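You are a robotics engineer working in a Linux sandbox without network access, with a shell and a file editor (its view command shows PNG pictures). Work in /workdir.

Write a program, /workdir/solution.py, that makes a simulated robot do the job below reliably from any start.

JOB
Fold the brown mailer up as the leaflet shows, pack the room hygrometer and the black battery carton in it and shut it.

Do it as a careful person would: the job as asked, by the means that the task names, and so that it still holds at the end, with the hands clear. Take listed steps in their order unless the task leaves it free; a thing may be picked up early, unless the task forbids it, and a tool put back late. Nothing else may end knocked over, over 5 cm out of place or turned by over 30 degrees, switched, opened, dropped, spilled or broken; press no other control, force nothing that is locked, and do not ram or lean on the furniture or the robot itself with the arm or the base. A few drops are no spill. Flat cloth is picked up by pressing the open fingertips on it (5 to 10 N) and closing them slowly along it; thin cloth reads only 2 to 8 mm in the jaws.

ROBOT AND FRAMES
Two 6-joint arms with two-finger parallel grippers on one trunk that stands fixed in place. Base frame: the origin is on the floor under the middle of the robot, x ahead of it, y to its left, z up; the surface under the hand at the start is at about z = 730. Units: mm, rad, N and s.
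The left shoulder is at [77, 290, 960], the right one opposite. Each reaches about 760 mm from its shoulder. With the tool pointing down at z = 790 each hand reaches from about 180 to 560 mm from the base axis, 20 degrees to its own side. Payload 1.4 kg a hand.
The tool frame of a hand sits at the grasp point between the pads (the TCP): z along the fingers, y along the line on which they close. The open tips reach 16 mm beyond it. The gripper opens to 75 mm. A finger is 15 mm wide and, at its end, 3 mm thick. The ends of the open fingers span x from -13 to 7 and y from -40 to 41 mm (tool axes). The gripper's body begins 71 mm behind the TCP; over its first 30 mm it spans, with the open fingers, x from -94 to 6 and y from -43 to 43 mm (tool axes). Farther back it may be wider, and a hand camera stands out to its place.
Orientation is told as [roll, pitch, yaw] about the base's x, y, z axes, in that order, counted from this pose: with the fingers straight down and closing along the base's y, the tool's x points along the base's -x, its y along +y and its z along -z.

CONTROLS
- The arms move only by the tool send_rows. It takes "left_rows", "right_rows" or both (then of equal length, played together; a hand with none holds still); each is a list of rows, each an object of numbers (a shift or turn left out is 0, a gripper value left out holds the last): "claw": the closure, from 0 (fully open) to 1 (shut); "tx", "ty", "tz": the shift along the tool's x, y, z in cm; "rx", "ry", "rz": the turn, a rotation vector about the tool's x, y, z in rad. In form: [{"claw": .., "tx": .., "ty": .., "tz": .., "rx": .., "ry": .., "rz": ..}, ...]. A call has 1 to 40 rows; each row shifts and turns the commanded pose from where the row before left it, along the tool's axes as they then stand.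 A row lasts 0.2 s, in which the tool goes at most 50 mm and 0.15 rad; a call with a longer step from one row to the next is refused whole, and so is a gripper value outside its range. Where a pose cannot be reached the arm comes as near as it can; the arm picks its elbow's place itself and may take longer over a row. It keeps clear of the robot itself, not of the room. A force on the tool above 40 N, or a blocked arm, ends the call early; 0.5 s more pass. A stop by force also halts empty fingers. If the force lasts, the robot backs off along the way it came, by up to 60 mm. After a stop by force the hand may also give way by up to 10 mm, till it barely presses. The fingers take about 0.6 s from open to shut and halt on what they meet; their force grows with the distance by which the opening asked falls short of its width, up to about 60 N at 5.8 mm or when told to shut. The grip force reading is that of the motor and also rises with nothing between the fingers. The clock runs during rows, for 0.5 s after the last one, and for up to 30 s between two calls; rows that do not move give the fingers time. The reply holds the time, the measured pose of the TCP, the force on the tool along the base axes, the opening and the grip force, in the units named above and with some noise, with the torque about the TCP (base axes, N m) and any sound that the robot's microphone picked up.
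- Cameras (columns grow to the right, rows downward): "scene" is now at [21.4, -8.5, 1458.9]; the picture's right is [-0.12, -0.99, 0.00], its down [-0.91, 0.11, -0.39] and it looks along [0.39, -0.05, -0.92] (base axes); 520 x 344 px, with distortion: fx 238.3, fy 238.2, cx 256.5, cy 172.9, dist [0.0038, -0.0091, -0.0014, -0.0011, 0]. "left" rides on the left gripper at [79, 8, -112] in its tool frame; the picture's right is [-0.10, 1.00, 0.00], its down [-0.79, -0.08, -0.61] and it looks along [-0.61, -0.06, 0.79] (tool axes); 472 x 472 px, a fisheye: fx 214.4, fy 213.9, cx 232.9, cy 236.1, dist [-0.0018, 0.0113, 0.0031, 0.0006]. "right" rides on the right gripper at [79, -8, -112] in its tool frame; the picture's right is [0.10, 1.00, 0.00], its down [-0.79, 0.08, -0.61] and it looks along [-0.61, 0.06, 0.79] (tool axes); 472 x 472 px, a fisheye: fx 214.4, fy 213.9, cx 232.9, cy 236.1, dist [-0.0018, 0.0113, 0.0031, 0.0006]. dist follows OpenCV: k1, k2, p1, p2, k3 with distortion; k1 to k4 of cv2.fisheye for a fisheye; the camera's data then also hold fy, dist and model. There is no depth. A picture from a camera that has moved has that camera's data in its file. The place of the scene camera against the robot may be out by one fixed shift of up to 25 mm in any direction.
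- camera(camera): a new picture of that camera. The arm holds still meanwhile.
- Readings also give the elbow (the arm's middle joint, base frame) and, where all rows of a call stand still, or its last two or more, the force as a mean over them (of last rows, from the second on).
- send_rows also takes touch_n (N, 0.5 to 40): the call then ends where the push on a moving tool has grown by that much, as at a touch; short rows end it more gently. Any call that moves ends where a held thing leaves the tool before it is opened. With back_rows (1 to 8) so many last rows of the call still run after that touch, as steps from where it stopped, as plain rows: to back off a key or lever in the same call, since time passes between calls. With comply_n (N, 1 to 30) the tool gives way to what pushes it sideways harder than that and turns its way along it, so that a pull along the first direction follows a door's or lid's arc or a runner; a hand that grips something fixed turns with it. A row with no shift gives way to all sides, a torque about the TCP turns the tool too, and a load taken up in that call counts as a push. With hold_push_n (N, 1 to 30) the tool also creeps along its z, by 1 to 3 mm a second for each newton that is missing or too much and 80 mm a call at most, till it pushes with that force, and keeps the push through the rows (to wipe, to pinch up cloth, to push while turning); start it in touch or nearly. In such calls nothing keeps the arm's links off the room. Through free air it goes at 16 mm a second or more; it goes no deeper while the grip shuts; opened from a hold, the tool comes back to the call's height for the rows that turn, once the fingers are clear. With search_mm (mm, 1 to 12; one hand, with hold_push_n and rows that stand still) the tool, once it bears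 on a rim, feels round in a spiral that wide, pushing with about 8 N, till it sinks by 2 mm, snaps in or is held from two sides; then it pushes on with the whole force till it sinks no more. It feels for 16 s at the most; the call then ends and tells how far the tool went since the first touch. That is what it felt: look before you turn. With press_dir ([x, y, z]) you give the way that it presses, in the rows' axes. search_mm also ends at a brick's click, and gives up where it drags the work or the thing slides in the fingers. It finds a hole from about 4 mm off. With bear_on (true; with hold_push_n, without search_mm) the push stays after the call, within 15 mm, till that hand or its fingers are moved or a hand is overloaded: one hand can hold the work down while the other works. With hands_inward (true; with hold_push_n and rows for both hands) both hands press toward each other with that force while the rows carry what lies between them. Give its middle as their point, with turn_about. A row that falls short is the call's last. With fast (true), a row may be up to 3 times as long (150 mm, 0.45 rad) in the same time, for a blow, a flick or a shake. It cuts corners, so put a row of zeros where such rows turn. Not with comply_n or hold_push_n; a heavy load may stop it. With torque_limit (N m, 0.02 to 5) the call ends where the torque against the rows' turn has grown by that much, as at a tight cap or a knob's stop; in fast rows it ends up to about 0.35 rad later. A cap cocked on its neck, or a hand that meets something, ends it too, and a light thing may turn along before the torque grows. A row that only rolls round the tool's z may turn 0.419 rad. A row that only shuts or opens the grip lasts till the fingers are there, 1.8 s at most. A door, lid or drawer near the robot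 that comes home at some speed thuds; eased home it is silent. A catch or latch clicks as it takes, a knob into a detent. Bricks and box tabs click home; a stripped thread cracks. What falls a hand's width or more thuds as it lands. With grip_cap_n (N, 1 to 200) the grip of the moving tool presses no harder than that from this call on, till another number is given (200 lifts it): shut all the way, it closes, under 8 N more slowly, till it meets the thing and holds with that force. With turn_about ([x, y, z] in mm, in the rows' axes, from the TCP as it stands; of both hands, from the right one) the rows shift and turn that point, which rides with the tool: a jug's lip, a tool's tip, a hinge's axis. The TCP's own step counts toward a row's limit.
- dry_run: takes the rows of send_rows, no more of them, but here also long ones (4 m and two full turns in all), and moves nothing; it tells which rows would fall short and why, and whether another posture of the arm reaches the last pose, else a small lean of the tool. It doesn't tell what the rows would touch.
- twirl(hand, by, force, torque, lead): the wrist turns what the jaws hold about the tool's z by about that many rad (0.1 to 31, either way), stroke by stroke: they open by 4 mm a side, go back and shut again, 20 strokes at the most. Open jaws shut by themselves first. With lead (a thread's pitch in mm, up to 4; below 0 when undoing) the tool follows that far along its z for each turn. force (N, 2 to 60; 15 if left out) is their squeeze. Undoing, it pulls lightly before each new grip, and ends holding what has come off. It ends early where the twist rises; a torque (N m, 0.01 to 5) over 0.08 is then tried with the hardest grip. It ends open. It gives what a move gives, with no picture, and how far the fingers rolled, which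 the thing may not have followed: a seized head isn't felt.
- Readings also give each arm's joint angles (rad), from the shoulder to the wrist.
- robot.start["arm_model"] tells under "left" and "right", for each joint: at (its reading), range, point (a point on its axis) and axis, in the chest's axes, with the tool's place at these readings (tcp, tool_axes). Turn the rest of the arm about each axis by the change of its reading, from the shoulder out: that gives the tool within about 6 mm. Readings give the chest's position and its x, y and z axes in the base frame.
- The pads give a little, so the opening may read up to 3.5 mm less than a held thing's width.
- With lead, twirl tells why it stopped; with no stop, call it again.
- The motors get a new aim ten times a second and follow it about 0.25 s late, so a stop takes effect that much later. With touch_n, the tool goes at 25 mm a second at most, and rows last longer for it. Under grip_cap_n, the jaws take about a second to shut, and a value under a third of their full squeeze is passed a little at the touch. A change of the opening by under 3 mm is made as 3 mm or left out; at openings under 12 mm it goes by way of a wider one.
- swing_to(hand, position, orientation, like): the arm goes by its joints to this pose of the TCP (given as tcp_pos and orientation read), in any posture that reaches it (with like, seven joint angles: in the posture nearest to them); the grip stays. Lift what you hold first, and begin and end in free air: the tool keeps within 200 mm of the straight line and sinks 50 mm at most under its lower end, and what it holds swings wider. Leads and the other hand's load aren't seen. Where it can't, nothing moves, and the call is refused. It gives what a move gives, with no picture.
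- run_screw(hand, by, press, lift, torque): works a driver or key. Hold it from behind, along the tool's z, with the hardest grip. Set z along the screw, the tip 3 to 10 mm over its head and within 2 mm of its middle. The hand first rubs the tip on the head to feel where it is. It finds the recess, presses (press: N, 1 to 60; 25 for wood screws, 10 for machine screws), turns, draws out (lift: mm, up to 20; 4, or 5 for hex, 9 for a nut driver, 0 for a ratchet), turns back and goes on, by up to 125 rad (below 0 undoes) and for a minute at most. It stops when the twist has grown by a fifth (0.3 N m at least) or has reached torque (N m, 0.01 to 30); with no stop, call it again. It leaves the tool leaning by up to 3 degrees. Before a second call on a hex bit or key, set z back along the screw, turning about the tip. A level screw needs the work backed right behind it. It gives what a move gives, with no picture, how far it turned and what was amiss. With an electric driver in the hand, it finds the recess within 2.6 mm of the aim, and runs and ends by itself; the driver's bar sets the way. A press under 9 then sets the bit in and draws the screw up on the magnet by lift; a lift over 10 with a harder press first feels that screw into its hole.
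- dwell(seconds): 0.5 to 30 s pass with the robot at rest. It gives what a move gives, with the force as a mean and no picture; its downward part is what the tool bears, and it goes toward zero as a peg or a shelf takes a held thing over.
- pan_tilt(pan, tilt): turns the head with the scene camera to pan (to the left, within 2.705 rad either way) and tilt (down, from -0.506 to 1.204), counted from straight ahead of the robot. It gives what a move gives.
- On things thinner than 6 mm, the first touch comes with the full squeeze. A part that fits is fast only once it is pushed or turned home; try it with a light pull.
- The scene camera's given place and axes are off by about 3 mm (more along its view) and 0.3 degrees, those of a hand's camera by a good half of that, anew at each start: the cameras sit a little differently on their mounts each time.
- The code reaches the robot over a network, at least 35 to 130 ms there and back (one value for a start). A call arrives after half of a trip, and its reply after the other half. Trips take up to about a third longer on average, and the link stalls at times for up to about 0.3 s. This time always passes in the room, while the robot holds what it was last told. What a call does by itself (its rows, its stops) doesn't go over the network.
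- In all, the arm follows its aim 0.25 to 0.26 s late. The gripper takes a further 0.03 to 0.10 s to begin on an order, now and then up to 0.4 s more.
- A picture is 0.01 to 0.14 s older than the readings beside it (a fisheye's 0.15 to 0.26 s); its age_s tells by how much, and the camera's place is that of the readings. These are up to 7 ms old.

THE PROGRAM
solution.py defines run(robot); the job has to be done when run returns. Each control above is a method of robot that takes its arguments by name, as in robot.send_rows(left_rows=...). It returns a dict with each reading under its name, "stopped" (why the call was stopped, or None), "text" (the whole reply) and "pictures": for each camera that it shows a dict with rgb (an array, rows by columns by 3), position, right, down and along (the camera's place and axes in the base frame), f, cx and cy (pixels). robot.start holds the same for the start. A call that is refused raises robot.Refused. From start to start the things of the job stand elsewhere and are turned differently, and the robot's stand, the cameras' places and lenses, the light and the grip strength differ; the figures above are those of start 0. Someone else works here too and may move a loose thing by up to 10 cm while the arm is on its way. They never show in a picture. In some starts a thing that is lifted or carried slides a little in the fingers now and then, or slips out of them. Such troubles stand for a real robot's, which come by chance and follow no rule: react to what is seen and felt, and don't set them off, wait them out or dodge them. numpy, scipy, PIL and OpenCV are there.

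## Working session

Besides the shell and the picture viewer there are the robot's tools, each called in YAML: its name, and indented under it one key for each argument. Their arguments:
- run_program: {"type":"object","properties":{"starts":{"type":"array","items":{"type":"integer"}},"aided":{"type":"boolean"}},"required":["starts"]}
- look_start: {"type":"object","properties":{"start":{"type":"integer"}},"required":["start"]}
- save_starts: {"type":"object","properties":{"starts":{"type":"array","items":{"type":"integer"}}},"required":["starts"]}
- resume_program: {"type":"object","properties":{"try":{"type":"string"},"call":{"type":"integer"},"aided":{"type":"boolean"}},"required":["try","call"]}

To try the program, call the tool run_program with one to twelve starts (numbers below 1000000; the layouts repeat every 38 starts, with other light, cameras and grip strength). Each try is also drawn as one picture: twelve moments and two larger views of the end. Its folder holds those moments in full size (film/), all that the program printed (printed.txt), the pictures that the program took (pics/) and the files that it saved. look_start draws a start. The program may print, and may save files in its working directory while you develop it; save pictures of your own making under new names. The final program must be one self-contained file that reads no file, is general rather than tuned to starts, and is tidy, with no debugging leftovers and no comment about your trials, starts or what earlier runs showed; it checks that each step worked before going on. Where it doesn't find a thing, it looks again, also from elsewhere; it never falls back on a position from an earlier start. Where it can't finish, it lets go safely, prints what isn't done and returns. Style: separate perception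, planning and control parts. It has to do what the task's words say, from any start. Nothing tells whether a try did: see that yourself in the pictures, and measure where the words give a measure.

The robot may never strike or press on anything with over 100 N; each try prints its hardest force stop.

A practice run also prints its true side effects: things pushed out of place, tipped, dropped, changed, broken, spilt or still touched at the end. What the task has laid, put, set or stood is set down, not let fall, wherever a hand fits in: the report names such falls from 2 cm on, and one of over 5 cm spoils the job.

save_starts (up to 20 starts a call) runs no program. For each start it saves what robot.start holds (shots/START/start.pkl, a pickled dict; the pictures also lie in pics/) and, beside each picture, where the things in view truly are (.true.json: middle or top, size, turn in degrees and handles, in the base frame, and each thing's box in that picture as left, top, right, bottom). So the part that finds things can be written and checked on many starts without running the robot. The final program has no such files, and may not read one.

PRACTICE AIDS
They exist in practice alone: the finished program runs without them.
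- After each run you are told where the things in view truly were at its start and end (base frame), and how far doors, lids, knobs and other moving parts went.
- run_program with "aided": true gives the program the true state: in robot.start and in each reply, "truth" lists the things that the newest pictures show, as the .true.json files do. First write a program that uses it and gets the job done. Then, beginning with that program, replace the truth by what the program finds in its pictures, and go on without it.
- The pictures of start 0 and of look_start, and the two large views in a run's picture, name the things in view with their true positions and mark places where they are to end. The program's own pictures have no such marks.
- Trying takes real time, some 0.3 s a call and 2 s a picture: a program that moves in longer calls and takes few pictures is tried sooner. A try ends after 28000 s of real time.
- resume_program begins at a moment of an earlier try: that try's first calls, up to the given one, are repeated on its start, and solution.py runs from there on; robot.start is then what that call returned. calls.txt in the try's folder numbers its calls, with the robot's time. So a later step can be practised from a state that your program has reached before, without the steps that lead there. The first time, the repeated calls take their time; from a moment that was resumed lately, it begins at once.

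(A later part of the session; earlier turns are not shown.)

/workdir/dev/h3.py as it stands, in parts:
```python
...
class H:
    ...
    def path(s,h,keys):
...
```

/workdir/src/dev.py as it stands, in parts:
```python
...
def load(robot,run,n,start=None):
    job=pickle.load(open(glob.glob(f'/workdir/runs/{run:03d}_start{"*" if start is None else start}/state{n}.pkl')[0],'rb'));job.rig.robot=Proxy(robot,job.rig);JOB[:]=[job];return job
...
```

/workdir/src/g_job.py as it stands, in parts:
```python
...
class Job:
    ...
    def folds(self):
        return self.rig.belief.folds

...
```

```bash
cd /workdir; cat > dev/lg.py <<'EOF'
import sys,re
r,s,a,b=map(int,sys.argv[1:5]);n=0;w=int(sys.argv[5]) if len(sys.argv)>5 else 150
for l in open(f'/workdir/runs/{r:03d}_start{s}/log.txt'):
    m=re.match(r'(?:== mark )?(\d+) ',l)
    if m: n=int(m[1])
    if a<=n<=b and ' place ' not in l: print(re.sub(r' +',' ',l.rstrip())[:w])
EOF
grep -h 'mark\|!!' runs/082_start24/log.txt | cut -c1-60 | head -12; python3 dev/lg.py 82 24 14 36
```

```text
== mark 0 survey 0,0,0 t0
== mark 3 raise_front 352,17,-87 t3
== mark 32   pinch_front 384,18,-77 t48
!! Trouble in raising the front wall: stopped in row 6 (left
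== mark 54 raise_front 382,19,-77 t91
== mark 92   pinch_front 372,20,-87 t140
== mark 107   pinch_front 379,20,-87 t166
== mark 138   pinch_front 386,21,-89 t220
== mark 152 set_front 384,16,-88 t249
== mark 152   press_front 384,16,-88 t249
!! Trouble in setting the front wall upright: stopped in row
== mark 168 set_front 462,21,-84 t291
14 drag:105 l -111,10,71 e0,-3,-2 F-1,-3,1 g75 r 111,-28,72 e2,-2,-1 F-1,3,-2 g75 box2,0,2,y0
15 LOOK l q0.52 c2 n122 tip -109,12,71 box3,1,2,y-0
16 LOOK r q0.55 c1 n141 tip 113,-28,70 box3,1,2,y-0
17 drag:112 l -113,8,4 e-2,-4,1 F0,-1,10 g0/44 r 113,-31,0 e3,-4,-3 F0,1,9 g0/40 box3,1,1,y-0
18 drag:115 l -97,26,5 e9,11,1 F-3,-2,4 g0/44 r 124,15,0 e2,-1,0 F0,-5,5 g0/39 box7,20,1,y4
19 drag:120 l -102,22,5 e13,17,1 r3,-2,-1 F3,3,0 g0/45 r 124,15,0 e3,-2,0 F1,-5,6 g0/40 box7,20,1,y4
20 drag:120 l -105,16,5 e14,18,1 r3,-3,-1 F1,3,-1 g0/45 r 124,16,0 e4,-1,0 F2,-5,6 g0/40 box7,21,1,y4
21 drag:122 l -105,15,69 e0,-2,-1 F0,1,-2 g75 r 122,15,69 e-1,-1,-1 F0,0,-3 g75 box7,21,2,y4
22 LOOK l q0.52 c1 n102 tip -111,2,69 box2,1,2,y-0
23 LOOK r q0.56 c0 n150 tip 117,-13,69 box2,1,2,y-0
24 drag:105 l -111,9,71 e0,-3,-2 F-1,-4,1 g75 r 106,-45,73 e1,0,-1 F-1,4,-1 g75 box2,1,2,y-0
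25 LOOK l q0.52 c1 n128 tip -109,8,71 box3,1,2,y-0
26 LOOK r q0.57 c1 n139 tip 107,-45,71 box3,1,2,y-0
27 drag:112 l -112,8,4 e0,-4,1 F1,-2,8 g0/42 r 109,-51,0 e4,-6,-3 F0,1,5 g0/44 box3,1,1,y-0
28 drag:115 l -107,-6,4 e2,0,0 F0,5,4 g0/42 r 124,-23,0 e3,0,0 F0,-4,4 g0/44 box6,1,1,y4
29 drag:122 l -107,-4,70 e0,2,0 F1,1,-2 g75 r 122,-24,71 e-2,-1,1 F-1,0,-1 g75 box6,1,2,y4
30 LOOK l q0.55 c1 n122 tip -111,4,70 box3,1,2,y-0
31 LOOK r q0.55 c0 n148 tip 115,-33,71 box2,0,2,y-0
32 raise_front:55 r 459,-224,240 e-1,0,-1 F-1,-1,-2 g75 box2,0,2,y-0
== mark 32 pinch_front 384,18,-77 t48
33 pinch_front:152 l -72,-146,29 e-2,-3,-1 F3,2,-2 g75 box2,0,2,y-0
34 LOOK l q0.43 c1 n89 tip -74,-147,28 box2,1,2,y-0
35 pinch_front:153 l -70,-138,11 e0,-1,-1 F-1,-1,1 g68 box2,1,2,y-0
36 pinch_front:154 l -75,-129,-2 e-5,-9,-2 F-1,-1,26 g68 box2,1,2,y-0
```

```bash
cd /workdir; python3 dev/lg.py 82 24 4 13; python3 dev/lg.py 82 24 37 60;  python3 dev/lg.py 82 24 146 170 140
```

```text
4 drag:105 l -111,12,70 e0,-5,-3 F0,0,2 g75 r 112,-1,72 e-1,-2,-1 F0,-1,1 g75 box-10,7,1,y-0
5 LOOK l q0.47 c3 n102 tip -94,9,76 box-1,-1,1,y-0
6 LOOK r q0.57 c2 n118 tip 137,-8,64 box3,1,1,y-0
7 drag:112 l -113,12,4 e-2,-5,1 F0,-1,10 g0/45 r 115,-3,1 e3,-4,-2 F1,0,6 g0/44 box3,1,1,y-0
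8 drag:115 l -96,27,5 e7,6,1 F-2,-3,3 g0/44 r 128,9,1 e2,-2,0 F0,-4,7 g0/44 box10,5,1,y2
9 drag:120 l -97,26,5 e12,12,1 r3,-2,-1 F2,2,-1 g0/44 r 128,9,1 e4,-4,0 F0,-5,7 g0/44 box10,5,1,y2
10 drag:120 l -101,20,5 e14,12,1 r3,-2,-1 F1,3,-2 g0/44 r 128,9,1 e6,-5,0 F0,-4,7 g0/45 box10,5,1,y2
11 drag:122 l -102,18,69 e-2,-2,-1 F0,0,-3 g75 r 127,8,70 e-2,-2,0 F-1,1,-2 g75 box10,5,2,y2
12 LOOK l q0.52 c0 n133 tip -110,17,69 box2,1,2,y0
13 LOOK r q0.55 c1 n135 tip 120,-1,69 box2,0,2,y0
37 pinch_front:158 l -75,-129,-2 e-5,-9,-2 F0,-1,26 g68 box2,1,2,y-0
38 pinch_front:158 l -74,-129,-2 e-4,-9,-2 F-2,-6,25 g68 box2,1,2,y-0
39 pinch_front:159 l -74,-129,-1 e-4,-8,-1 F-1,-7,26 g66/7 box2,1,2,y-0
40 pinch_front:162 l -75,-63,1 e-5,-9,-3 F-2,-6,26 g66/6 box2,1,2,y-0 F=3
41 pinch_front:163 l -74,-63,1 e-4,-9,-2 F-1,-6,25 g66/15 box2,1,2,y-0 F=11
42 pinch_front:164 l -75,-67,3 e-5,-13,0 F2,3,1 g58 box1,2,2,y-0 ['stopped in row 6 (left hand): the force on the tool passed i']
!! Trouble in raising the front wall: stopped in row 6 (left hand): the force on the tool passed its limit at 40 N (the readings are from after the st
43 let_go:24 l -89,-30,46 e0,0,-3 F0,-1,-2 g75 box2,1,2,y-0
44 rise:40 l -84,-55,108 e0,1,-2 F1,0,-2 g75 box2,1,2,y-0
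45 <lambda>:43 l -478,0,243 e-2,4,2 F-2,2,1 g75 box2,1,2,y-0 [spacer -523,317,13,y-13]
46 <lambda>:43 l -487,-10,224 e-12,-6,-17 r2,4,-1 F0,4,1 g75 box2,1,2,y-0
47 <lambda>:43 l -491,-6,224 e3,2,-3 F0,3,0 g75 box2,1,2,y-0
48 LOOK s q0.65 c0 n182 at 383,18,-77 box3,2,2,y0 F~-5(11)
49 overlook:62 l -124,-58,208 e2,-2,-2 F-3,-3,-1 g75 box3,2,2,y0
50 LOOK l q0.36 c2 n160 s-16,-14,-16,-24,-33 tip -123,-56,207 box3,3,2,y-0 F~11(11)
51 take_stock:80 l -475,-7,239 e0,-2,-2 F0,-1,-1 g75 box3,3,2,y-0 [spacer -533,274,13,y-13]
52 overlook:62 r 86,-103,211 e-2,1,1 F2,-3,0 g75 box3,3,2,y-0 [spacer -543,231,13,y-13]
53 LOOK r q0.57 c1 n154 s63,64,63,59,46 tip 88,-105,212 box4,2,2,y-0 F~2(11)
54 take_stock:80 r 464,-219,244 e4,3,4 F2,3,1 g75 box4,2,2,y-0 [spacer -533,274,13,y-13]
== mark 54 raise_front 382,19,-77 t91
55 drag:105 l -114,0,72 e0,-3,-1 F1,0,2 g75 r 109,-27,71 e0,-3,-2 F0,0,1 g75 box4,2,2,y-0
56 LOOK l q0.44 c3 n90 tip -114,-2,71 box4,2,2,y-0 F~6(11)
57 LOOK r q0.54 c2 n147 tip 107,-27,72 box3,2,2,y0 F~6(11)
58 drag:112 l -115,-1,3 e-2,-3,1 F0,-1,8 g0/40 r 109,-29,1 e0,-6,-2 F-2,0,8 g0/45 box3,2,1,y0
59 drag:115 l -113,25,4 e1,2,0 F-2,-5,7 g0/40 r 96,-51,2 e-1,3,1 F2,5,6 g0/44 box3,5,1,y-6
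60 drag:122 l -112,23,69 e1,-3,-1 F0,0,-1 g75 r 100,-51,69 e4,0,-1 F0,-1,-2 g75 box3,5,2,y-6
146 pinch_front:162 r 75,-63,-3 e5,-5,-6 F-1,-1,22 g35/3 box2,4,2,y-0 F=59
147 pinch_front:163 r 74,-55,-4 e4,3,-7 F-1,0,21 g18/4 box2,4,2,y-0 F=80
148 pinch_front:164 r 76,-49,-12 e6,9,-14 r3,-2,3 F-1,-3,14 g5/19 box3,3,2,y1 F=120
149 pinch_front:176 r 77,-64,3 e7,-8,3 F-1,1,7 g53 box3,3,2,y1 F=74
150 pinch_front:177 r 74,-49,9 e4,-4,-14 F1,-6,3 g2/42 box1,14,1,y2 F=128
151 pinch_front:178 r 68,-65,87 e-2,2,1 F0,0,-2 g75 box6,0,2,y1 F=71
152 LOOK r q0.62 c1 n130 s76,72,32,27 tip 62,-63,88 box1,2,2,y-0 F~70(71)
== mark 152 set_front 384,16,-88 t249
== mark 152 press_front 384,16,-88 t249
153 press_front:213 r 71,-18,53 e1,-2,-1 F2,-4,0 g75 box1,2,2,y-0
154 LOOK r q0.65 c6 n114 tip 70,-13,56 box0,5,2,y-0
155 press_front:214 r 66,-24,8 e-4,7,5 F-1,0,0 g12 box-5,30,2,y-1 F=124 ['stopped in row 25 (right hand): the held thing left the tool']
156 press_front:214 l -470,-94,243 e-1,-1,2 F0,1,1 g75 r 66,-20,5 e-4,10,2 F1,0,7 g12 box-5,35,1,y-1 ['stopped in row 8 (right hand): the ar
!! Trouble in setting the front wall upright: stopped in row 8 (right hand): the arm was blocked (hand on something outside); the commanded 
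157 press_front:214 l -479,-99,223 e-10,-6,-18 r1,4,-1 F-1,3,1 g75 r 66,-21,5 e0,0,0 F0,-1,6 g12 box-5,35,1,y-1
158 let_go:24 r 70,44,31 e-13,27,-19 r7,3,1 F-2,3,-3 g74 box-1,88,2,y4 F=78 CLEAR 194,422,2
159 rise:40 r 71,28,92 e-7,18,-18 r5,2,1 F-3,5,-2 g74 box-1,88,2,y4 F=75 CLEAR 224,415,2
160 <lambda>:43 r 495,-127,228 e5,6,-11 F2,2,2 g74 box-1,88,2,y4 [spacer -577,214,13,y-2]
161 <lambda>:43 r 475,-126,224 e-15,7,-14 F-1,-1,0 g74 box-1,88,2,y4
162 LOOK s q0.60 c9 n153 at 460,21,-85 box2,9,2,y1 F~74(75)
163 overlook:62 l -124,-149,208 e1,0,-2 F-3,-2,-1 g75 box2,9,2,y1
164 LOOK l q0.44 c0 n126 s11,-26,-25,-8,-4 tip -125,-150,208 box2,8,2,y0 F~76(75)
165 take_stock:80 l -474,-147,238 e1,-1,-2 F-1,1,-1 g75 box2,8,2,y0
166 overlook:62 r 93,-173,210 e-1,-2,0 F3,-2,-1 g74 box2,8,2,y0 [spacer -570,122,13,y-6]
167 LOOK r q0.58 c0 n109 s46,9,10,38,39 tip 92,-174,210 box2,7,2,y0 F~75(75)
168 take_stock:80 r 482,-235,245 e2,4,5 F2,3,2 g74 box2,7,2,y0 [spacer -566,165,13,y-6]
== mark 168 set_front 462,21,-84 t291
== mark 168 press_front 462,21,-84 t291
169 press_front:213 r 68,-12,54 e-2,-1,-2 F2,-5,0 g74 box2,7,2,y0
170 LOOK r q0.65 c4 n108 tip 69,-17,53 box2,5,2,y0
```

```bash
cd /workdir; grep -h 'mark\|!!' runs/082_start16/log.txt | cut -c1-50 | head -14 | tr '\n' ';'; echo; n=$(grep -m1 'mark.*clamp_ears' runs/082_start16/log.txt | cut -d' ' -f3); python3 dev/lg.py 82 16 $((n-2)) $((n+38))
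```

```text
== mark 0 survey 0,0,0 t0;== mark 3 raise_front 407,53,-199 t3;== mark 50   pinch_front 379,40,-112 t74;== mark 63   pinch_front 385,37,-112 t98;== mark 76 set_front 377,39,-112 t126;== mark 76   press_front 377,39,-112 t126;== mark 82 first_ears 374,37,-112 t140;== mark 110 second_ears 390,36,-91 t194;== mark 135 first_wall 393,38,-91 t246;== mark 149   clamp_ears 395,41,-92 t280;== mark 164   roll_wall 392,42,-91 t308;== mark 179   seat_wall 392,41,-91 t335;!! Trouble in rolling one side wall: the right wal;== mark 211 first_wall 390,39,-91 t405;
147 hold_back_e:280 r 103,52,41 e-2,3,-6 F1,-2,11 g2/58 box1,0,1,y1
148 let_go:24 l -98,-9,90 e2,1,1 F1,3,-2 g75 box1,0,2,y1 lbe=90
149 turn_back:295 r 101,31,30 e-4,2,-2 F1,0,10 g2/58 box1,0,1,y1 B=78
== mark 149 clamp_ears 395,41,-92 t280
150 look_along:306 l -161,-21,120 e0,-1,-2 F1,-4,-1 g75 box1,0,1,y1
151 LOOK l q0.68 c3 n83 tip -159,-15,121 box2,6,1,y1
152 match_back:316 r 102,36,27 e-4,3,-2 F1,-1,11 g2/58 box2,6,1,y1 B=83
153 LOOK l q0.66 c3 n74 tip -159,-17,121 box3,6,1,y1 B~81(83)
154 clamp_ears:325 l -105,-34,96 e0,-2,-1 F1,3,0 g75 box3,6,1,y1
155 LOOK l q0.63 c7 n94 tip -105,-34,94 box3,4,1,y0
156 clamp_ears:327 l -106,-2,15 e-1,-2,0 F-1,-2,0 g30 box3,4,1,y0
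157 clamp_ears:328 l -103,2,16 e2,2,1 F-2,-2,2 g3/58 box3,4,1,y0
158 clamp_ears:330 l -103,-1,8 e1,-3,-1 F-1,-1,7 g3/14 r 102,29,23 e-4,3,-2 r0,3,-1 F1,-3,11 g2/58 box3,4,1,y0 B=91 F=86
159 grip:16 l -103,0,8 e1,-3,-1 F-2,-1,8 g3/23 box3,4,1,y0
160 grip:17 l -102,0,8 e1,-3,-1 F-1,-1,9 g2/58 box3,5,1,y0
161 clamp_ears:335 l -102,-1,8 e1,-3,-1 F-2,-2,12 g2/58 box3,5,1,y0
162 let_go:24 r 105,-14,70 e2,3,-9 F-2,3,-2 g75 box3,5,1,y0 B=89
163 look_along:306 r 160,-20,113 e0,0,-6 F1,-3,-1 g75 box3,5,1,y0 B=91
164 LOOK r q0.64 c2 n79 s51,22,10,47 tip 159,-22,113 box3,4,1,y0
== mark 164 roll_wall 392,42,-91 t308
165 reach_under:230 r 262,-6,51 e1,2,-4 F0,0,2 g75 box3,4,1,y0 L=-3
166 LOOK r q0.64 c4 n67 tip 259,-9,54 box2,4,1,y0
167 reach_under:231 r 265,-6,43 e0,2,-2 F-2,-1,3 g0/44 box2,4,1,y0
168 reach_under:233 r 270,-7,20 e0,1,-2 F-2,-3,2 g0/44 box2,4,1,y0
169 reach_under:234 l -107,0,9 e-2,-2,-1 F2,1,2 g2/58 box0,3,13,y0,t6 lo=6
170 reach_under:235 r 217,-5,9 e2,3,-2 F1,0,3 g0/44 box-1,3,13,y0,t6
171 reach_under:236 l -103,1,8 e1,-1,-1 F-3,-4,8 g2/58 box1,4,2,y0 lo=1 ri=5 ro=10 rt=5
172 roll_wall:348 l -102,1,8 e1,0,-1 F-5,-4,14 g3/58 box1,5,1,y0
173 roll_wall:350 r 182,-3,93 e1,5,1 F2,1,-2 g11 box2,5,1,y0 B=89 ri=8 ro=45 rt=9
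174 roll_wall:350 r 83,-13,106 e0,-5,-7 F4,-3,3 g64 box2,5,1,y0 rfe=90 ri=13 ro=90 rt=23
175 roll_wall:350 r 61,-14,61 e6,-6,-15 F0,0,5 g75 box2,5,1,y0 ri=36 rt=68
176 roll_wall:350 r 61,-11,39 e5,-3,-10 F0,-1,0 g62 box2,5,1,y0 B=91 ri=57 rt=72
177 roll_wall:350 r 70,-7,26 e0,1,-2 F2,-2,2 g42 box3,5,1,y0 ri=72
178 roll_wall:350 r 91,-5,15 e-1,3,-3 F2,-2,2 g17 box3,5,1,y0 rbe=90 ri=98 rt=74
179 roll_wall:352 l -102,2,9 e2,1,-1 F0,3,7 g2/58 box3,5,2,y0
== mark 179 seat_wall 392,41,-91 t335
180 seat_wall:358 r 98,-6,15 e-2,2,-3 F1,-2,1 g28 box3,5,1,y0 ri=93 rt=72
181 seat_wall:361 r 104,-4,15 e0,4,-3 F-2,2,0 g8/45 box2,5,1,y0 ri=111 rt=69
182 seat_wall:364 r 105,-4,15 e1,0,-1 F3,-4,4 g9/10 box2,5,1,y0
183 seat_wall:369 r 105,-6,13 e1,-2,-3 F1,-2,13 g9/10 box2,5,1,y0
184 seat_wall:369 r 106,-7,7 e2,-3,-9 F-1,-1,16 g9/10 box2,5,1,y0
185 seat_wall:369 r 106,-9,2 e2,-5,-13 F0,-3,19 g9/10 box2,5,1,y0
186 seat_wall:361 r 104,-4,12 e-1,4,-6 F-4,3,-1 g9/40 box2,5,1,y-1 ri=113 rt=67
187 seat_wall:364 r 106,-2,11 e2,3,-2 F4,-5,3 g9/41 box3,6,1,y0
```

```bash
cd /workdir; python3 - <<'EOF'
import pickle,glob,sys
sys.path.insert(0,'src');from dev import *
for s in (16,2,27):
    for f in sorted(glob.glob(f'runs/082_start{s}/pic*.pkl')):
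        d=pickle.load(open(f,'rb'))
        if d['ang'].get('B',0)>70 and d['ang'].get('lo',0)+d['ang'].get('ro',0)<100 and int(f[-8:-5])<215: print(s,f[-8:-4],{k:(d['ang'].get(k),round(d['belief'].folds[k],1)) for k in 'F B'.split()},{k:d['ang'].get(k) for k in 'rfe rbe lfe lbe'.split()})
EOF
for s in 2 27; do n=$(grep -m1 'mark.*clamp_ears' runs/082_start$s/log.txt | cut -d' ' -f3); python3 dev/lg.py 82 $s $((n+6)) $((n+34)) | grep -v 'LOOK\|reach_under\|grip:'; done
```

```text
16 151l {'F': (np.float64(80.2), np.float64(79.8)), 'B': (78.6, np.float64(79.8))} {'rfe': 87.5, 'rbe': 92.0, 'lfe': 91.0, 'lbe': 90.4}
16 153l {'F': (np.float64(80.2), np.float64(81.5)), 'B': (83.3, np.float64(81.5))} {'rfe': 87.5, 'rbe': 91.9, 'lfe': 91.0, 'lbe': 90.4}
16 155l {'F': (np.float64(80.2), np.float64(81.7)), 'B': (83.5, np.float64(81.1))} {'rfe': 87.5, 'rbe': 92.0, 'lfe': 91.0, 'lbe': 90.4}
16 164r {'F': (86.0, np.float64(88.5)), 'B': (91.2, np.float64(88.5))} {'rfe': 87.5, 'rbe': 90.7, 'lfe': 90.3, 'lbe': 90.5}
16 166r {'F': (86.0, np.float64(85.9)), 'B': (91.2, np.float64(90.4))} {'rfe': 87.5, 'rbe': 90.7, 'lfe': 90.4, 'lbe': 90.5}
2 112l {'F': (np.float64(81.4), np.float64(81.7)), 'B': (82.0, np.float64(81.7))} {'rfe': 91.6, 'rbe': 93.1, 'lfe': 90.9, 'lbe': 86.0}
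2 114l {'F': (np.float64(81.4), np.float64(81.6)), 'B': (82.0, np.float64(81.9))} {'rfe': 91.6, 'rbe': 93.1, 'lfe': 90.9, 'lbe': 86.0}
2 126r {'F': (85.3, np.float64(88.5)), 'B': (86.7, np.float64(88.5))} {'rfe': 91.6, 'rbe': 88.6, 'lfe': 91.0, 'lbe': 91.3}
2 128r {'F': (85.3, np.float64(85.6)), 'B': (86.7, np.float64(86.9))} {'rfe': 91.6, 'rbe': 88.6, 'lfe': 90.9, 'lbe': 91.2}
2 149r {'F': (86.7, np.float64(85.9)), 'B': (np.float64(87.1), np.float64(86.8))} {'rfe': 89.6, 'rbe': 89.6, 'lfe': 92.1, 'lbe': 92.0}
2 152r {'F': (87.2, np.float64(85.7)), 'B': (np.float64(87.1), np.float64(86.6))} {'rfe': 89.6, 'rbe': 89.6, 'lfe': 91.6, 'lbe': 86.2}
2 156l {'F': (87.4, np.float64(85.5)), 'B': (87.1, np.float64(86.4))} {'rfe': 89.6, 'rbe': 89.6, 'lfe': 91.3, 'lbe': 85.9}
27 112l {'F': (np.float64(78.5), np.float64(78.2)), 'B': (77.9, np.float64(78.2))} {'rfe': 90.3, 'rbe': 92.9, 'lfe': 89.5, 'lbe': 89.6}
27 114l {'F': (np.float64(78.5), np.float64(79.5)), 'B': (80.3, np.float64(79.5))} {'rfe': 90.3, 'rbe': 93.0, 'lfe': 89.5, 'lbe': 89.6}
27 116l {'F': (np.float64(78.5), np.float64(79.7)), 'B': (80.4, np.float64(78.8))} {'rfe': 90.3, 'rbe': 93.0, 'lfe': 89.5, 'lbe': 89.6}
27 126r {'F': (86.4, np.float64(88.5)), 'B': (90.4, np.float64(88.5))} {'rfe': 90.3, 'rbe': 86.8, 'lfe': 91.6, 'lbe': 91.7}
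27 128r {'F': (86.4, np.float64(86.1)), 'B': (90.5, np.float64(90.3))} {'rfe': 90.3, 'rbe': 86.8, 'lfe': 91.6, 'lbe': 91.7}
27 148r {'F': (87.0, np.float64(85.8)), 'B': (np.float64(89.4), np.float64(89.9))} {'rfe': 89.6, 'rbe': 89.6, 'lfe': 90.8, 'lbe': 90.8}
27 151r {'F': (87.6, np.float64(86.0)), 'B': (np.float64(89.4), np.float64(89.7))} {'rfe': 89.6, 'rbe': 89.6, 'lfe': 89.9, 'lbe': 89.6}
27 155l {'F': (87.7, np.float64(86.2)), 'B': (90.3, np.float64(89.4))} {'rfe': 89.6, 'rbe': 89.6, 'lfe': 89.7, 'lbe': 89.4}
116 clamp_ears:328 l -102,2,17 e3,2,1 F-3,-4,2 g2/16 box-2,1,1,y0 lbe=93
117 clamp_ears:330 l -103,0,11 e0,-3,2 F-3,-3,8 g3/13 r 105,25,29 e-2,1,3 F0,-1,10 g2/52 box-2,1,1,y0 B=86 F=84
118 clamp_ears:333 l -103,1,11 e-1,-2,2 F-4,-5,10 g3/13 box-2,1,1,y0
119 clamp_ears:333 l -103,0,11 e-1,-2,2 F-1,-3,13 g3/13 box-2,1,1,y0
120 clamp_ears:333 l -104,1,10 e-1,-2,0 F0,-2,14 g3/13 box-2,1,1,y0
123 clamp_ears:335 l -103,0,9 e-1,-2,0 F-2,-3,16 g2/53 box-2,2,1,y0
124 let_go:24 r 107,-16,83 e4,-2,-1 F0,1,-1 g75 box-2,2,1,y0 rbe=89
125 look_along:306 r 159,-22,119 e-1,-3,-1 F-2,-3,0 g75 box-2,2,1,y0 lbe=91
== mark 126 roll_wall 367,-72,-90 t262
134 roll_wall:348 l -100,8,8 e3,6,-1 F-7,-5,15 g2/53 box-3,9,1,y-2 lfe=94
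135 roll_wall:350 r 180,-8,93 e-2,0,0 F3,2,-2 g11 box-3,9,1,y-2 B=88 ri=8 ro=47 rt=9
136 roll_wall:350 r 81,-15,112 e-2,-7,-1 F3,0,3 g64 box-3,9,1,y-2 ri=14 ro=90 rt=21
137 roll_wall:350 r 58,-15,69 e3,-7,-8 F-1,1,4 g75 box-3,9,1,y-2 ri=12 rt=77
138 roll_wall:350 r 57,-13,45 e1,-5,-4 F-1,-1,0 g62 box-3,9,1,y-2 ri=18 rt=99
139 roll_wall:350 r 69,-10,28 e0,-2,0 F0,-1,-1 g42 box-3,9,1,y-2 ri=42
140 roll_wall:350 r 88,-10,21 e-4,-2,3 F4,-2,6 g23/31 box-3,9,1,y-2 rfe=90 ri=66 rt=96
141 roll_wall:352 l -100,10,8 e3,8,-1 F2,1,9 g2/53 box-3,9,1,y-2
== mark 141 seat_wall 366,-73,-90 t289
142 seat_wall:358 r 97,-11,19 e-3,-3,1 F1,-1,0 g26/2 box-3,9,1,y-2 ri=62 rt=98
143 seat_wall:361 r 104,-11,20 e0,-3,2 F-2,2,2 g9/37 box-3,9,1,y-2 ri=111 rt=69
144 seat_wall:364 r 104,-11,20 e-1,-1,0 F-1,3,0 g9/37 box-3,9,1,y-2
117 clamp_ears:327 l -104,-1,17 e1,-1,0 F-1,-2,1 g30 box2,4,1,y1
118 clamp_ears:328 l -104,0,17 e1,0,0 F-2,-2,0 g2/59 box2,4,1,y1 lbe=92
119 clamp_ears:330 l -104,-2,6 e0,-3,-1 F0,-1,7 g3/15 r 104,24,27 e-2,0,2 F1,-2,10 g2/59 box2,4,1,y1 B=90 F=87 lfe=92
120 clamp_ears:333 l -104,-2,7 e0,-2,-1 F-3,-4,7 g3/15 box2,4,1,y1
123 clamp_ears:335 l -104,-3,6 e0,-4,-1 F0,-2,11 g2/59 box2,4,1,y1
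124 let_go:24 r 103,-13,84 e1,2,1 F-1,2,0 g75 box2,4,1,y1 rbe=87
125 look_along:306 r 161,-22,118 e1,-2,-1 F2,-3,0 g75 box2,4,1,y1
== mark 126 roll_wall 377,0,-90 t254
134 roll_wall:348 l -105,1,6 e0,1,-1 F-6,-5,12 g2/59 box0,7,1,y-1 lbe=92 lfe=92
135 roll_wall:350 r 180,-6,97 e-2,2,4 F2,3,-3 g11 box0,8,1,y-1 ri=8 ro=47 rt=9
136 roll_wall:350 r 81,-13,113 e-2,-5,1 F3,1,3 g64 box0,8,1,y-1 rbe=90 ri=14 ro=90 rt=18
137 roll_wall:350 r 58,-13,69 e3,-5,-8 F0,0,3 g75 box0,8,1,y-1 ri=12 rt=80
138 roll_wall:350 r 58,-10,47 e2,-2,-2 F-1,-1,0 g62 box0,8,1,y-1 ri=16 rt=99
139 roll_wall:350 r 70,-8,31 e1,0,2 F2,-3,2 g41 box1,8,1,y-1 ri=42
140 roll_wall:350 r 88,-6,22 e-3,2,4 F5,-3,3 g23/35 box1,8,1,y-1 ri=67 rt=95
141 roll_wall:352 l -105,2,6 e0,2,-2 F2,3,6 g2/59 box1,8,2,y-1
== mark 141 seat_wall 377,-1,-90 t280
142 seat_wall:358 r 97,-7,21 e-3,1,3 F1,-1,1 g26 box0,8,1,y-1 ri=63 rt=97
143 seat_wall:361 r 104,-6,23 e-1,2,5 F-2,2,0 g9/59 box-1,8,2,y-1 ri=109 rt=71
144 seat_wall:364 r 103,-7,24 e0,-1,1 F-1,-1,-3 g9/10 box0,8,2,y-1
```

```bash
cd /workdir; n=$(grep -m1 'mark.*pack_hyg' runs/082_start27/log.txt | cut -d' ' -f3); python3 dev/lg.py 82 27 $n $((n+44)) 135| grep -v 'lambda'
```

```text
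179 LOOK r q0.68 c3 n36 tip 105,-8,110 box-1,2,1,y-0
== mark 179 pack_hygrometer 385,-3,-91 t349
180 pack:113 l -480,-122,241 e1,-1,0 F2,-3,-2 g75 r 478,-111,239 e0,-2,-2 F-2,-2,-2 g75 box-1,2,1,y-0
182 SPOT s ometer 304,444,-48 off 1,-5,y4
183 pick:432 l -444,-89,89 e2,-2,-1 F-1,0,1 g75 box-1,2,1,y-0
184 pick:433 l -446,-87,89 e0,0,-1 F-2,0,0 g75 box-1,2,1,y-0 [spacer -655,172,13,y1]
185 SPOT l ometer 300,452,-52 off -3,3,y0
186 pick:432 l -451,-94,38 e3,-3,-2 F0,0,1 g75 box-1,2,1,y-0
187 pick:433 l -454,-90,40 e0,2,0 F1,-1,0 g75 box-1,2,1,y-0
188 SPOT l ometer 300,452,-50 off -3,3,y2
189 pick:440 l -450,-95,1 e4,-4,-1 F0,1,9 g75 box-1,2,1,y-0
190 pick:444 l -451,-94,2 e3,-3,-1 F0,0,-2 g75 box-1,2,1,y-0
191 pick:445 l -453,-91,4 e1,0,0 F0,1,0 g54/7 box-1,2,1,y-0
192 pick:447 l -452,-93,34 e2,-2,-2 F0,1,-3 g54/7 box-1,2,1,y-0 [ometer -449,-89,41,y40]
== mark 192 put_in 385,-3,-91 t369
193 put_in:457 l -253,-23,35 e1,-2,0 F-2,-3,0 g54/8 box-1,2,1,y-0 [ometer -251,-20,42,y-87,t6] [mb nut -525,126,7,y1] CLEAR 37,561,2
194 put_in:457 l -175,-8,83 e0,-1,-1 F-1,0,-2 g54/7 box-1,2,1,y-0 [ometer -173,-7,90,y-87,t6] CLEAR 37,477,2
195 LOOK l q0.82 c2 n16 tip -173,-4,83 box0,3,1,y-1
196 put_in:460 l -40,-9,82 e0,-2,-2 F-3,-3,-1 g54/7 box0,3,1,y-1 [ometer -41,-8,88,y-91,t6]
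197 set_down:468 l -41,-12,9 e-1,-5,5 F-2,0,9 g54/11 box0,2,1,y-1 [ometer -41,-9,15,y-91,t5]
198 set_down:469 l -41,-10,11 e0,2,2 F2,3,0 g66 box-2,-3,1,y0 [ometer -43,-13,13,y-89]
199 put_in:462 l -42,-6,90 e-2,1,0 F0,-1,-1 g75 box-2,-3,1,y0
200 LOOK l q0.63 c3 n44 tip -42,-4,93 box-2,-2,1,y0
201 SPOT l ometer none
!! Trouble in packing the hygrometer: the room hygrometer does not lie in the box ['pack_hygrometer:133', 'pack:130']
202 let_go:24 l -52,-11,152 e-1,0,1 F0,0,-1 g75 box-2,-2,1,y0
203 rise:40 l -52,-10,172 e-1,1,1 F0,0,-1 g75 box-2,-2,1,y0
207 LOOK s q0.75 c1 n89 at 376,-1,-90 box-1,5,1,y-0 L~-0(-1)
208 overlook:62 l -108,-77,208 e2,-1,-2 F-2,-2,-1 g75 box-1,5,1,y-0
209 LOOK l q0.77 c3 n58 s50,50,49,48,15 tip -107,-83,210 box0,0,1,y-0 L~-1(-1)
210 take_stock:80 l -481,-113,239 e-1,-3,0 F1,-4,-2 g75 box0,0,1,y-0
211 overlook:62 r 110,-82,210 e0,-1,0 F2,-2,0 g75 box0,0,1,y-0
212 LOOK r q0.77 c1 n55 s50,50,48,42,13 tip 109,-83,210 box0,0,1,y-0 L~-1(-1)
213 take_stock:80 r 480,-115,238 e0,-2,-2 F-2,-3,-1 g75 box0,0,1,y-0
== mark 213 pack_hygrometer 381,0,-90 t415
214 pack:113 l -480,-110,240 e0,-1,0 F-1,3,0 g75 r 479,-114,238 e0,-2,-2 F-1,-2,-2 g75 box0,0,1,y-0
216 SPOT s ometer 380,40,-180 off 9,-1,y-1
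217 pack:120 l -52,-2,93 e-12,5,3 F0,0,0 g75 box98,-23,1,y3 L=2 lw=2 [ometer 52,-28,13,y-89] ['stopped in row 15 (left hand): the force
!! Trouble in packing the hygrometer: stopped in row 15 (left hand): the force on the tool passed its limit at 62 N (the readings are f
218 let_go:24 l -63,-10,151 e-2,-1,-1 F0,0,-2 g75 box97,-24,2,y4
219 rise:40 l -64,-10,171 e-3,-2,-1 F0,-2,-1 g75 box97,-25,1,y4
223 LOOK s q0.78 c13 n72 at 356,-96,-86 box1,0,1,y-0 L~4(2)
```

```bash
cd /workdir; n=$(grep -m1 'mark.* shut' runs/082_start2/log.txt | cut -d' ' -f3); python3 dev/lg.py 82 2 $n $((n+16)) 190
```

```text
249 fold_wings:146 l -563,-123,240 e-2,-1,1 F0,0,-3 g75 box-3,-3,1,y-1
== mark 249 shut 407,-78,-88 t519
250 hold_wing:509 l -95,3,151 e1,2,0 F-3,-1,0 g75 box-3,-3,1,y-1
251 LOOK l q0.80 c2 n31 tip -97,5,151 box-4,-2,1,y-0 rt~78(82) ri~92(97) lw~87(93)
252 hold_wing:510 l -98,47,111 e1,0,-2 F-2,-2,1 g2/53 box-4,-1,2,y-0 lw=90
253 hold_wing:512 l -97,45,107 e1,-2,-6 F1,-3,9 g2/53 box-4,-1,2,y-0 L=2
== mark 253 crease_tuck 406,-79,-89 t528
254 crease_tuck:532 r 94,69,248 e0,-3,-6 F-1,-3,-1 g75 box-4,-1,2,y-0
255 LOOK r q0.77 c2 n36 tip 95,70,248 box-3,0,2,y-0 rt~78(82) ri~92(97)
256 crease_tuck:533 r 60,69,226 e0,1,2 F1,1,0 g2/53 box-3,1,2,y-0
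257 crease_tuck:537 r 61,48,218 e1,6,16 r0,4,-1 F1,-2,5 g12/53 box-4,5,2,y-0 T=52 [ometer -49,-2,14,y91] [carton 36,-4,12,y91] ['stopped in row 31 (right hand): the arm was blocked; the com'
!! Trouble in shutting the lid: stopped in row 31 (right hand): the arm was blocked; the commanded pose is now the measured one ['shut:151', 'crease_tuck:537', 'move:178', 'play:160']
258 let_go:24 r 104,7,223 e-1,-2,-1 F0,2,0 g75 box-3,3,1,y-1 B=90 T=27
259 rise:40 r 101,6,247 e-1,0,2 F-2,1,-2 g75 box-3,3,1,y-1
260 <lambda>:43 r 399,-143,240 e1,1,0 F-2,-2,-2 g75 box-3,3,1,y-1
261 <lambda>:43 r 403,-145,232 e4,-1,-8 F1,-1,1 g75 box-3,3,1,y-1
262 let_go:24 l -98,-11,135 e-1,-3,-4 F2,2,-2 g75 box-3,3,1,y-1
263 rise:40 l -96,-8,159 e2,0,-1 F0,2,-2 g75 box-3,3,1,y-1
264 <lambda>:43 l -562,-122,236 e-1,2,-3 F2,-3,-2 g75 box-3,3,1,y-1 [spacer -625,173,13,y-1]
265 <lambda>:43 l -551,-123,230 e9,2,-10 r-1,-2,3 F0,-1,2 g75 box-3,3,1,y-1
```

```bash
cd /workdir; wc -l src/*.py; cat src/a_geometry.py
```

```text
   169 src/a_geometry.py
   397 src/b_fit.py
   144 src/c_find.py
   310 src/d_plan.py
   170 src/dev.py
   263 src/e_control.py
   574 src/f_steps.py
   199 src/g_job.py
  2226 total
"""Folds the brown mailer, packs the hygrometer and the battery carton in it and shuts it.

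Lengths are in mm and fold angles in degrees. The box frame lies on the table under the middle of
the mailer's bottom: u to the right, v toward the lid, z up.
"""
import re

import cv2
import numpy as np
from scipy.ndimage import gaussian_filter1d, maximum_filter1d
from scipy.optimize import least_squares
from scipy.spatial.transform import Rotation

# ============================================================================================
# Geometry: rotations, the arms, the mailer
# ============================================================================================

rad, deg, norm = np.radians, np.degrees, np.linalg.norm


def vec(*values):
    return np.array(values, float)


def turn(rotvec):
    return cv2.Rodrigues(np.array(rotvec, float))[0]


def rotvec_of(matrix):
    return Rotation.from_matrix(matrix).as_rotvec()


def about(axis, angle):
    """The rotation by an angle in degrees."""
    return turn(np.array(axis, float) * rad(angle))


def wrapped(angle, period=360):
    return (angle + period / 2) % period - period / 2


X, Y, UP = np.eye(3)
TABLE_Z = 730.0
SIDE = {"left": 1.0, "right": -1.0}
OTHER = {"left": "right", "right": "left"}
TOOL_DOWN = np.diag([-1.0, 1.0, -1.0])
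TOOL_IN_WRIST = np.array([[0, 0, 1.0], [0, 1, 0], [-1, 0, 0]])
JOINT_LOW = vec(-2.583, -1.536, 0.42, -1.536, 0.035, -2.059)
JOINT_HIGH = vec(3.019, 2.059, 3.054, 1.536, 3.107, 2.059)
UPPER_ARM, FOREARM, FOREARM_KINK = 264.0, np.hypot(244.9, 60), np.arctan2(60, 244.9)


def shoulder(hand):
    return vec(60, 300 * SIDE[hand], 960)


def chain(hand, q):
    """TCP, tool axes, and a point and the axis of each joint."""
    s = SIDE[hand]
    r1 = turn(-s * q[0] * UP)
    r2 = r1 @ turn(q[1] * Y)
    r3 = r2 @ turn((q[2] - np.pi / 2) * Y)
    r4 = r3 @ turn(q[3] * Y)
    r5 = r4 @ turn(s * (q[4] - np.pi / 2) * UP)
    r6 = r5 @ turn(-s * q[5] * X)
    links = [shoulder(hand), 20 * r1[:, 0], UPPER_ARM * r2[:, 2], r3 @ [244.9, 0, 60], 74 * r4[:, 0], np.zeros(3)]
    points = np.cumsum(links, axis=0)
    axes = np.array([-s * UP, r1[:, 1], r1[:, 1], r1[:, 1], s * r4[:, 2], -s * r5[:, 0]])
    return points[-1] + r6 @ [166.3, 0, -44], r6 @ TOOL_IN_WRIST, points, axes


def solve_joints(hand, p, axes):
    """The joint angles for a TCP pose, None if it is too far or too near."""
    s = SIDE[hand]
    wrist = p - 44 * axes[:, 0] - 166.3 * axes[:, 2] - shoulder(hand)
    bearing = np.arctan2(wrist[1], wrist[0])
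    r1 = turn(bearing * UP)
    along, wrist = r1.T @ axes[:, 2], r1.T @ wrist
    pitch = (np.arctan2(-along[2], along[0]) + np.pi / 2) % (2 * np.pi) - np.pi / 2
    yaw = np.arcsin(np.clip(along[1], -1, 1))
    out, rise = wrist[0] - 20 - 74 * np.cos(pitch), wrist[2] + 74 * np.sin(pitch)
    span = np.hypot(out, rise)
    at_shoulder = (UPPER_ARM**2 + span**2 - FOREARM**2) / (2 * UPPER_ARM * span)
    at_elbow = (UPPER_ARM**2 + FOREARM**2 - span**2) / (2 * UPPER_ARM * FOREARM)
    if max(abs(at_shoulder), abs(at_elbow)) > 1:
        return None
    q2 = np.pi / 2 - np.arctan2(rise, out) - np.arccos(at_shoulder)
    q3 = np.pi - np.arccos(at_elbow) + FOREARM_KINK
    roll = (r1 @ turn(pitch * Y) @ turn(yaw * UP)).T @ axes @ TOOL_IN_WRIST.T
    return vec(-s * bearing, q2, q3, pitch - q2 - q3 + np.pi / 2, np.pi / 2 + s * yaw,
               -s * np.arctan2(roll[2, 1], roll[1, 1]))


def joint_margin(q):
    """How far the joints are from their limits, in rad; 200 mm of reach left in the elbow count as 1."""
    if q is None:
        return -1.0
    stretched, span = np.sqrt(UPPER_ARM**2 + FOREARM**2 + 2 * UPPER_ARM * FOREARM * np.cos(vec(JOINT_LOW[2], q[2]) - FOREARM_KINK))
    return min((q - JOINT_LOW).min(), (JOINT_HIGH - q).min(), (stretched - span) / 200)


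def read_pose(reply, hand):
    axes = Rotation.from_euler("xyz", reply[hand + "_orientation"]).as_matrix() @ TOOL_DOWN
    return vec(*reply[hand + "_tcp_pos"]), axes


def tool(yaw=0.0, lean_u=0.0, lean_v=0.0):
    """Tool axes in the box frame. At yaw 0 the camera is in front and the jaws close along u;
    the leans are the degrees by which the fingers point toward +u and +v."""
    return turn(rad(vec(lean_v, -lean_u, 0))) @ about(UP, yaw) @ np.array([[0, -1, 0], [-1, 0, 0], [0, 0, -1.0]])


CARD = 2.8
HALF_LENGTH, HALF_WIDTH, WALL, LID = 108.3, 66.5, 63.0, 129.6
EAR_U, WING_U = 104.9, 97.1


def die_line():
    """name -> (parent, outline on the flat blank). An outline runs anticlockwise and its panel
    hangs on the line from its last point to its first. F, B: front and back wall; L: lid; T: tuck
    flap; after l or r: fe, be: ears; o, t, i: outer wall, wall top, inner wall; w: lid wing."""
    panels = {
        "base": (None, [(-108.3, -66.5), (108.3, -66.5), (108.3, 66.5), (-108.3, 66.5)]),
        "F": ("base", [(-104.9, -66.5), (-104.9, -129.6), (-11, -129.6), (0, -119), (11, -129.6),
                       (104.9, -129.6), (104.9, -66.5)]),
        "B": ("base", [(104.9, 66.5), (104.9, 129.4), (-104.9, 129.4), (-104.9, 66.5)]),
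        "L": ("B", [(97.1, 129.4), (97.1, 259), (-97.1, 259), (-97.1, 129.4)]),
        "T": ("L", [(93, 259), (93, 294), (87, 309), (72, 315), (-72, 315), (-87, 309), (-93, 294), (-93, 259)]),
    }
    ear = [(104.9, 70), (165, 70), (168, 72), (168, 111), (143, 125), (104.9, 127.5)]
    right = {
        "be": ("B", ear),
        "fe": ("F", [(u, -v) for u, v in ear[::-1]]),
        "o": ("base", [(108.3, -67.8), (171.3, -67.8), (171.3, 67.8), (108.3, 67.8)]),
        "t": ("o", [(171.3, -64), (178.1, -64), (178.1, 64), (171.3, 64)]),
        "i": ("t", [(178.1, -64), (240, -62), (240, 62), (178.1, 64)]),
        "w": ("L", [(97.1, 131.5), (112, 136), (126, 146), (138, 160), (147, 177), (152, 195), (152, 233),
                    (97.1, 252)]),
    }
    for side, sign in (("r", 1), ("l", -1)):
        for name, (parent, outline) in right.items():
            mirrored = [(sign * u, v) for u, v in outline][::sign]
            panels[side + name] = (parent if parent in panels else side + parent, mirrored)
    return panels


PANELS = die_line()
NAMES = list(PANELS)
INDEX = {name: i for i, name in enumerate(NAMES)}
FOLDS = NAMES[1:]


def panel_frames(folds):
    """Rotation and shift of each panel from the flat blank's middle plane into the box frame."""
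    turns, shifts = [np.eye(3)], [UP * CARD / 2]
    for name in FOLDS:
        parent, outline = PANELS[name]
        a, b, k = vec(*outline[-1], 0), vec(*outline[0], 0), INDEX[parent]
        fold = about((b - a) / norm(b - a), folds.get(name, 0.0))
        turns.append(turns[k] @ fold)
        shifts.append(shifts[k] + turns[k] @ (a - fold @ a))
    return np.array(turns), np.array(shifts)


def on_panel(name, folds, u, v, off=0.0):
    """Where a point of the flat blank lies once folded; off is toward the inside of the box."""
    turns, shifts = panel_frames(folds)
    return turns[INDEX[name]] @ vec(u, v, off) + shifts[INDEX[name]]
```

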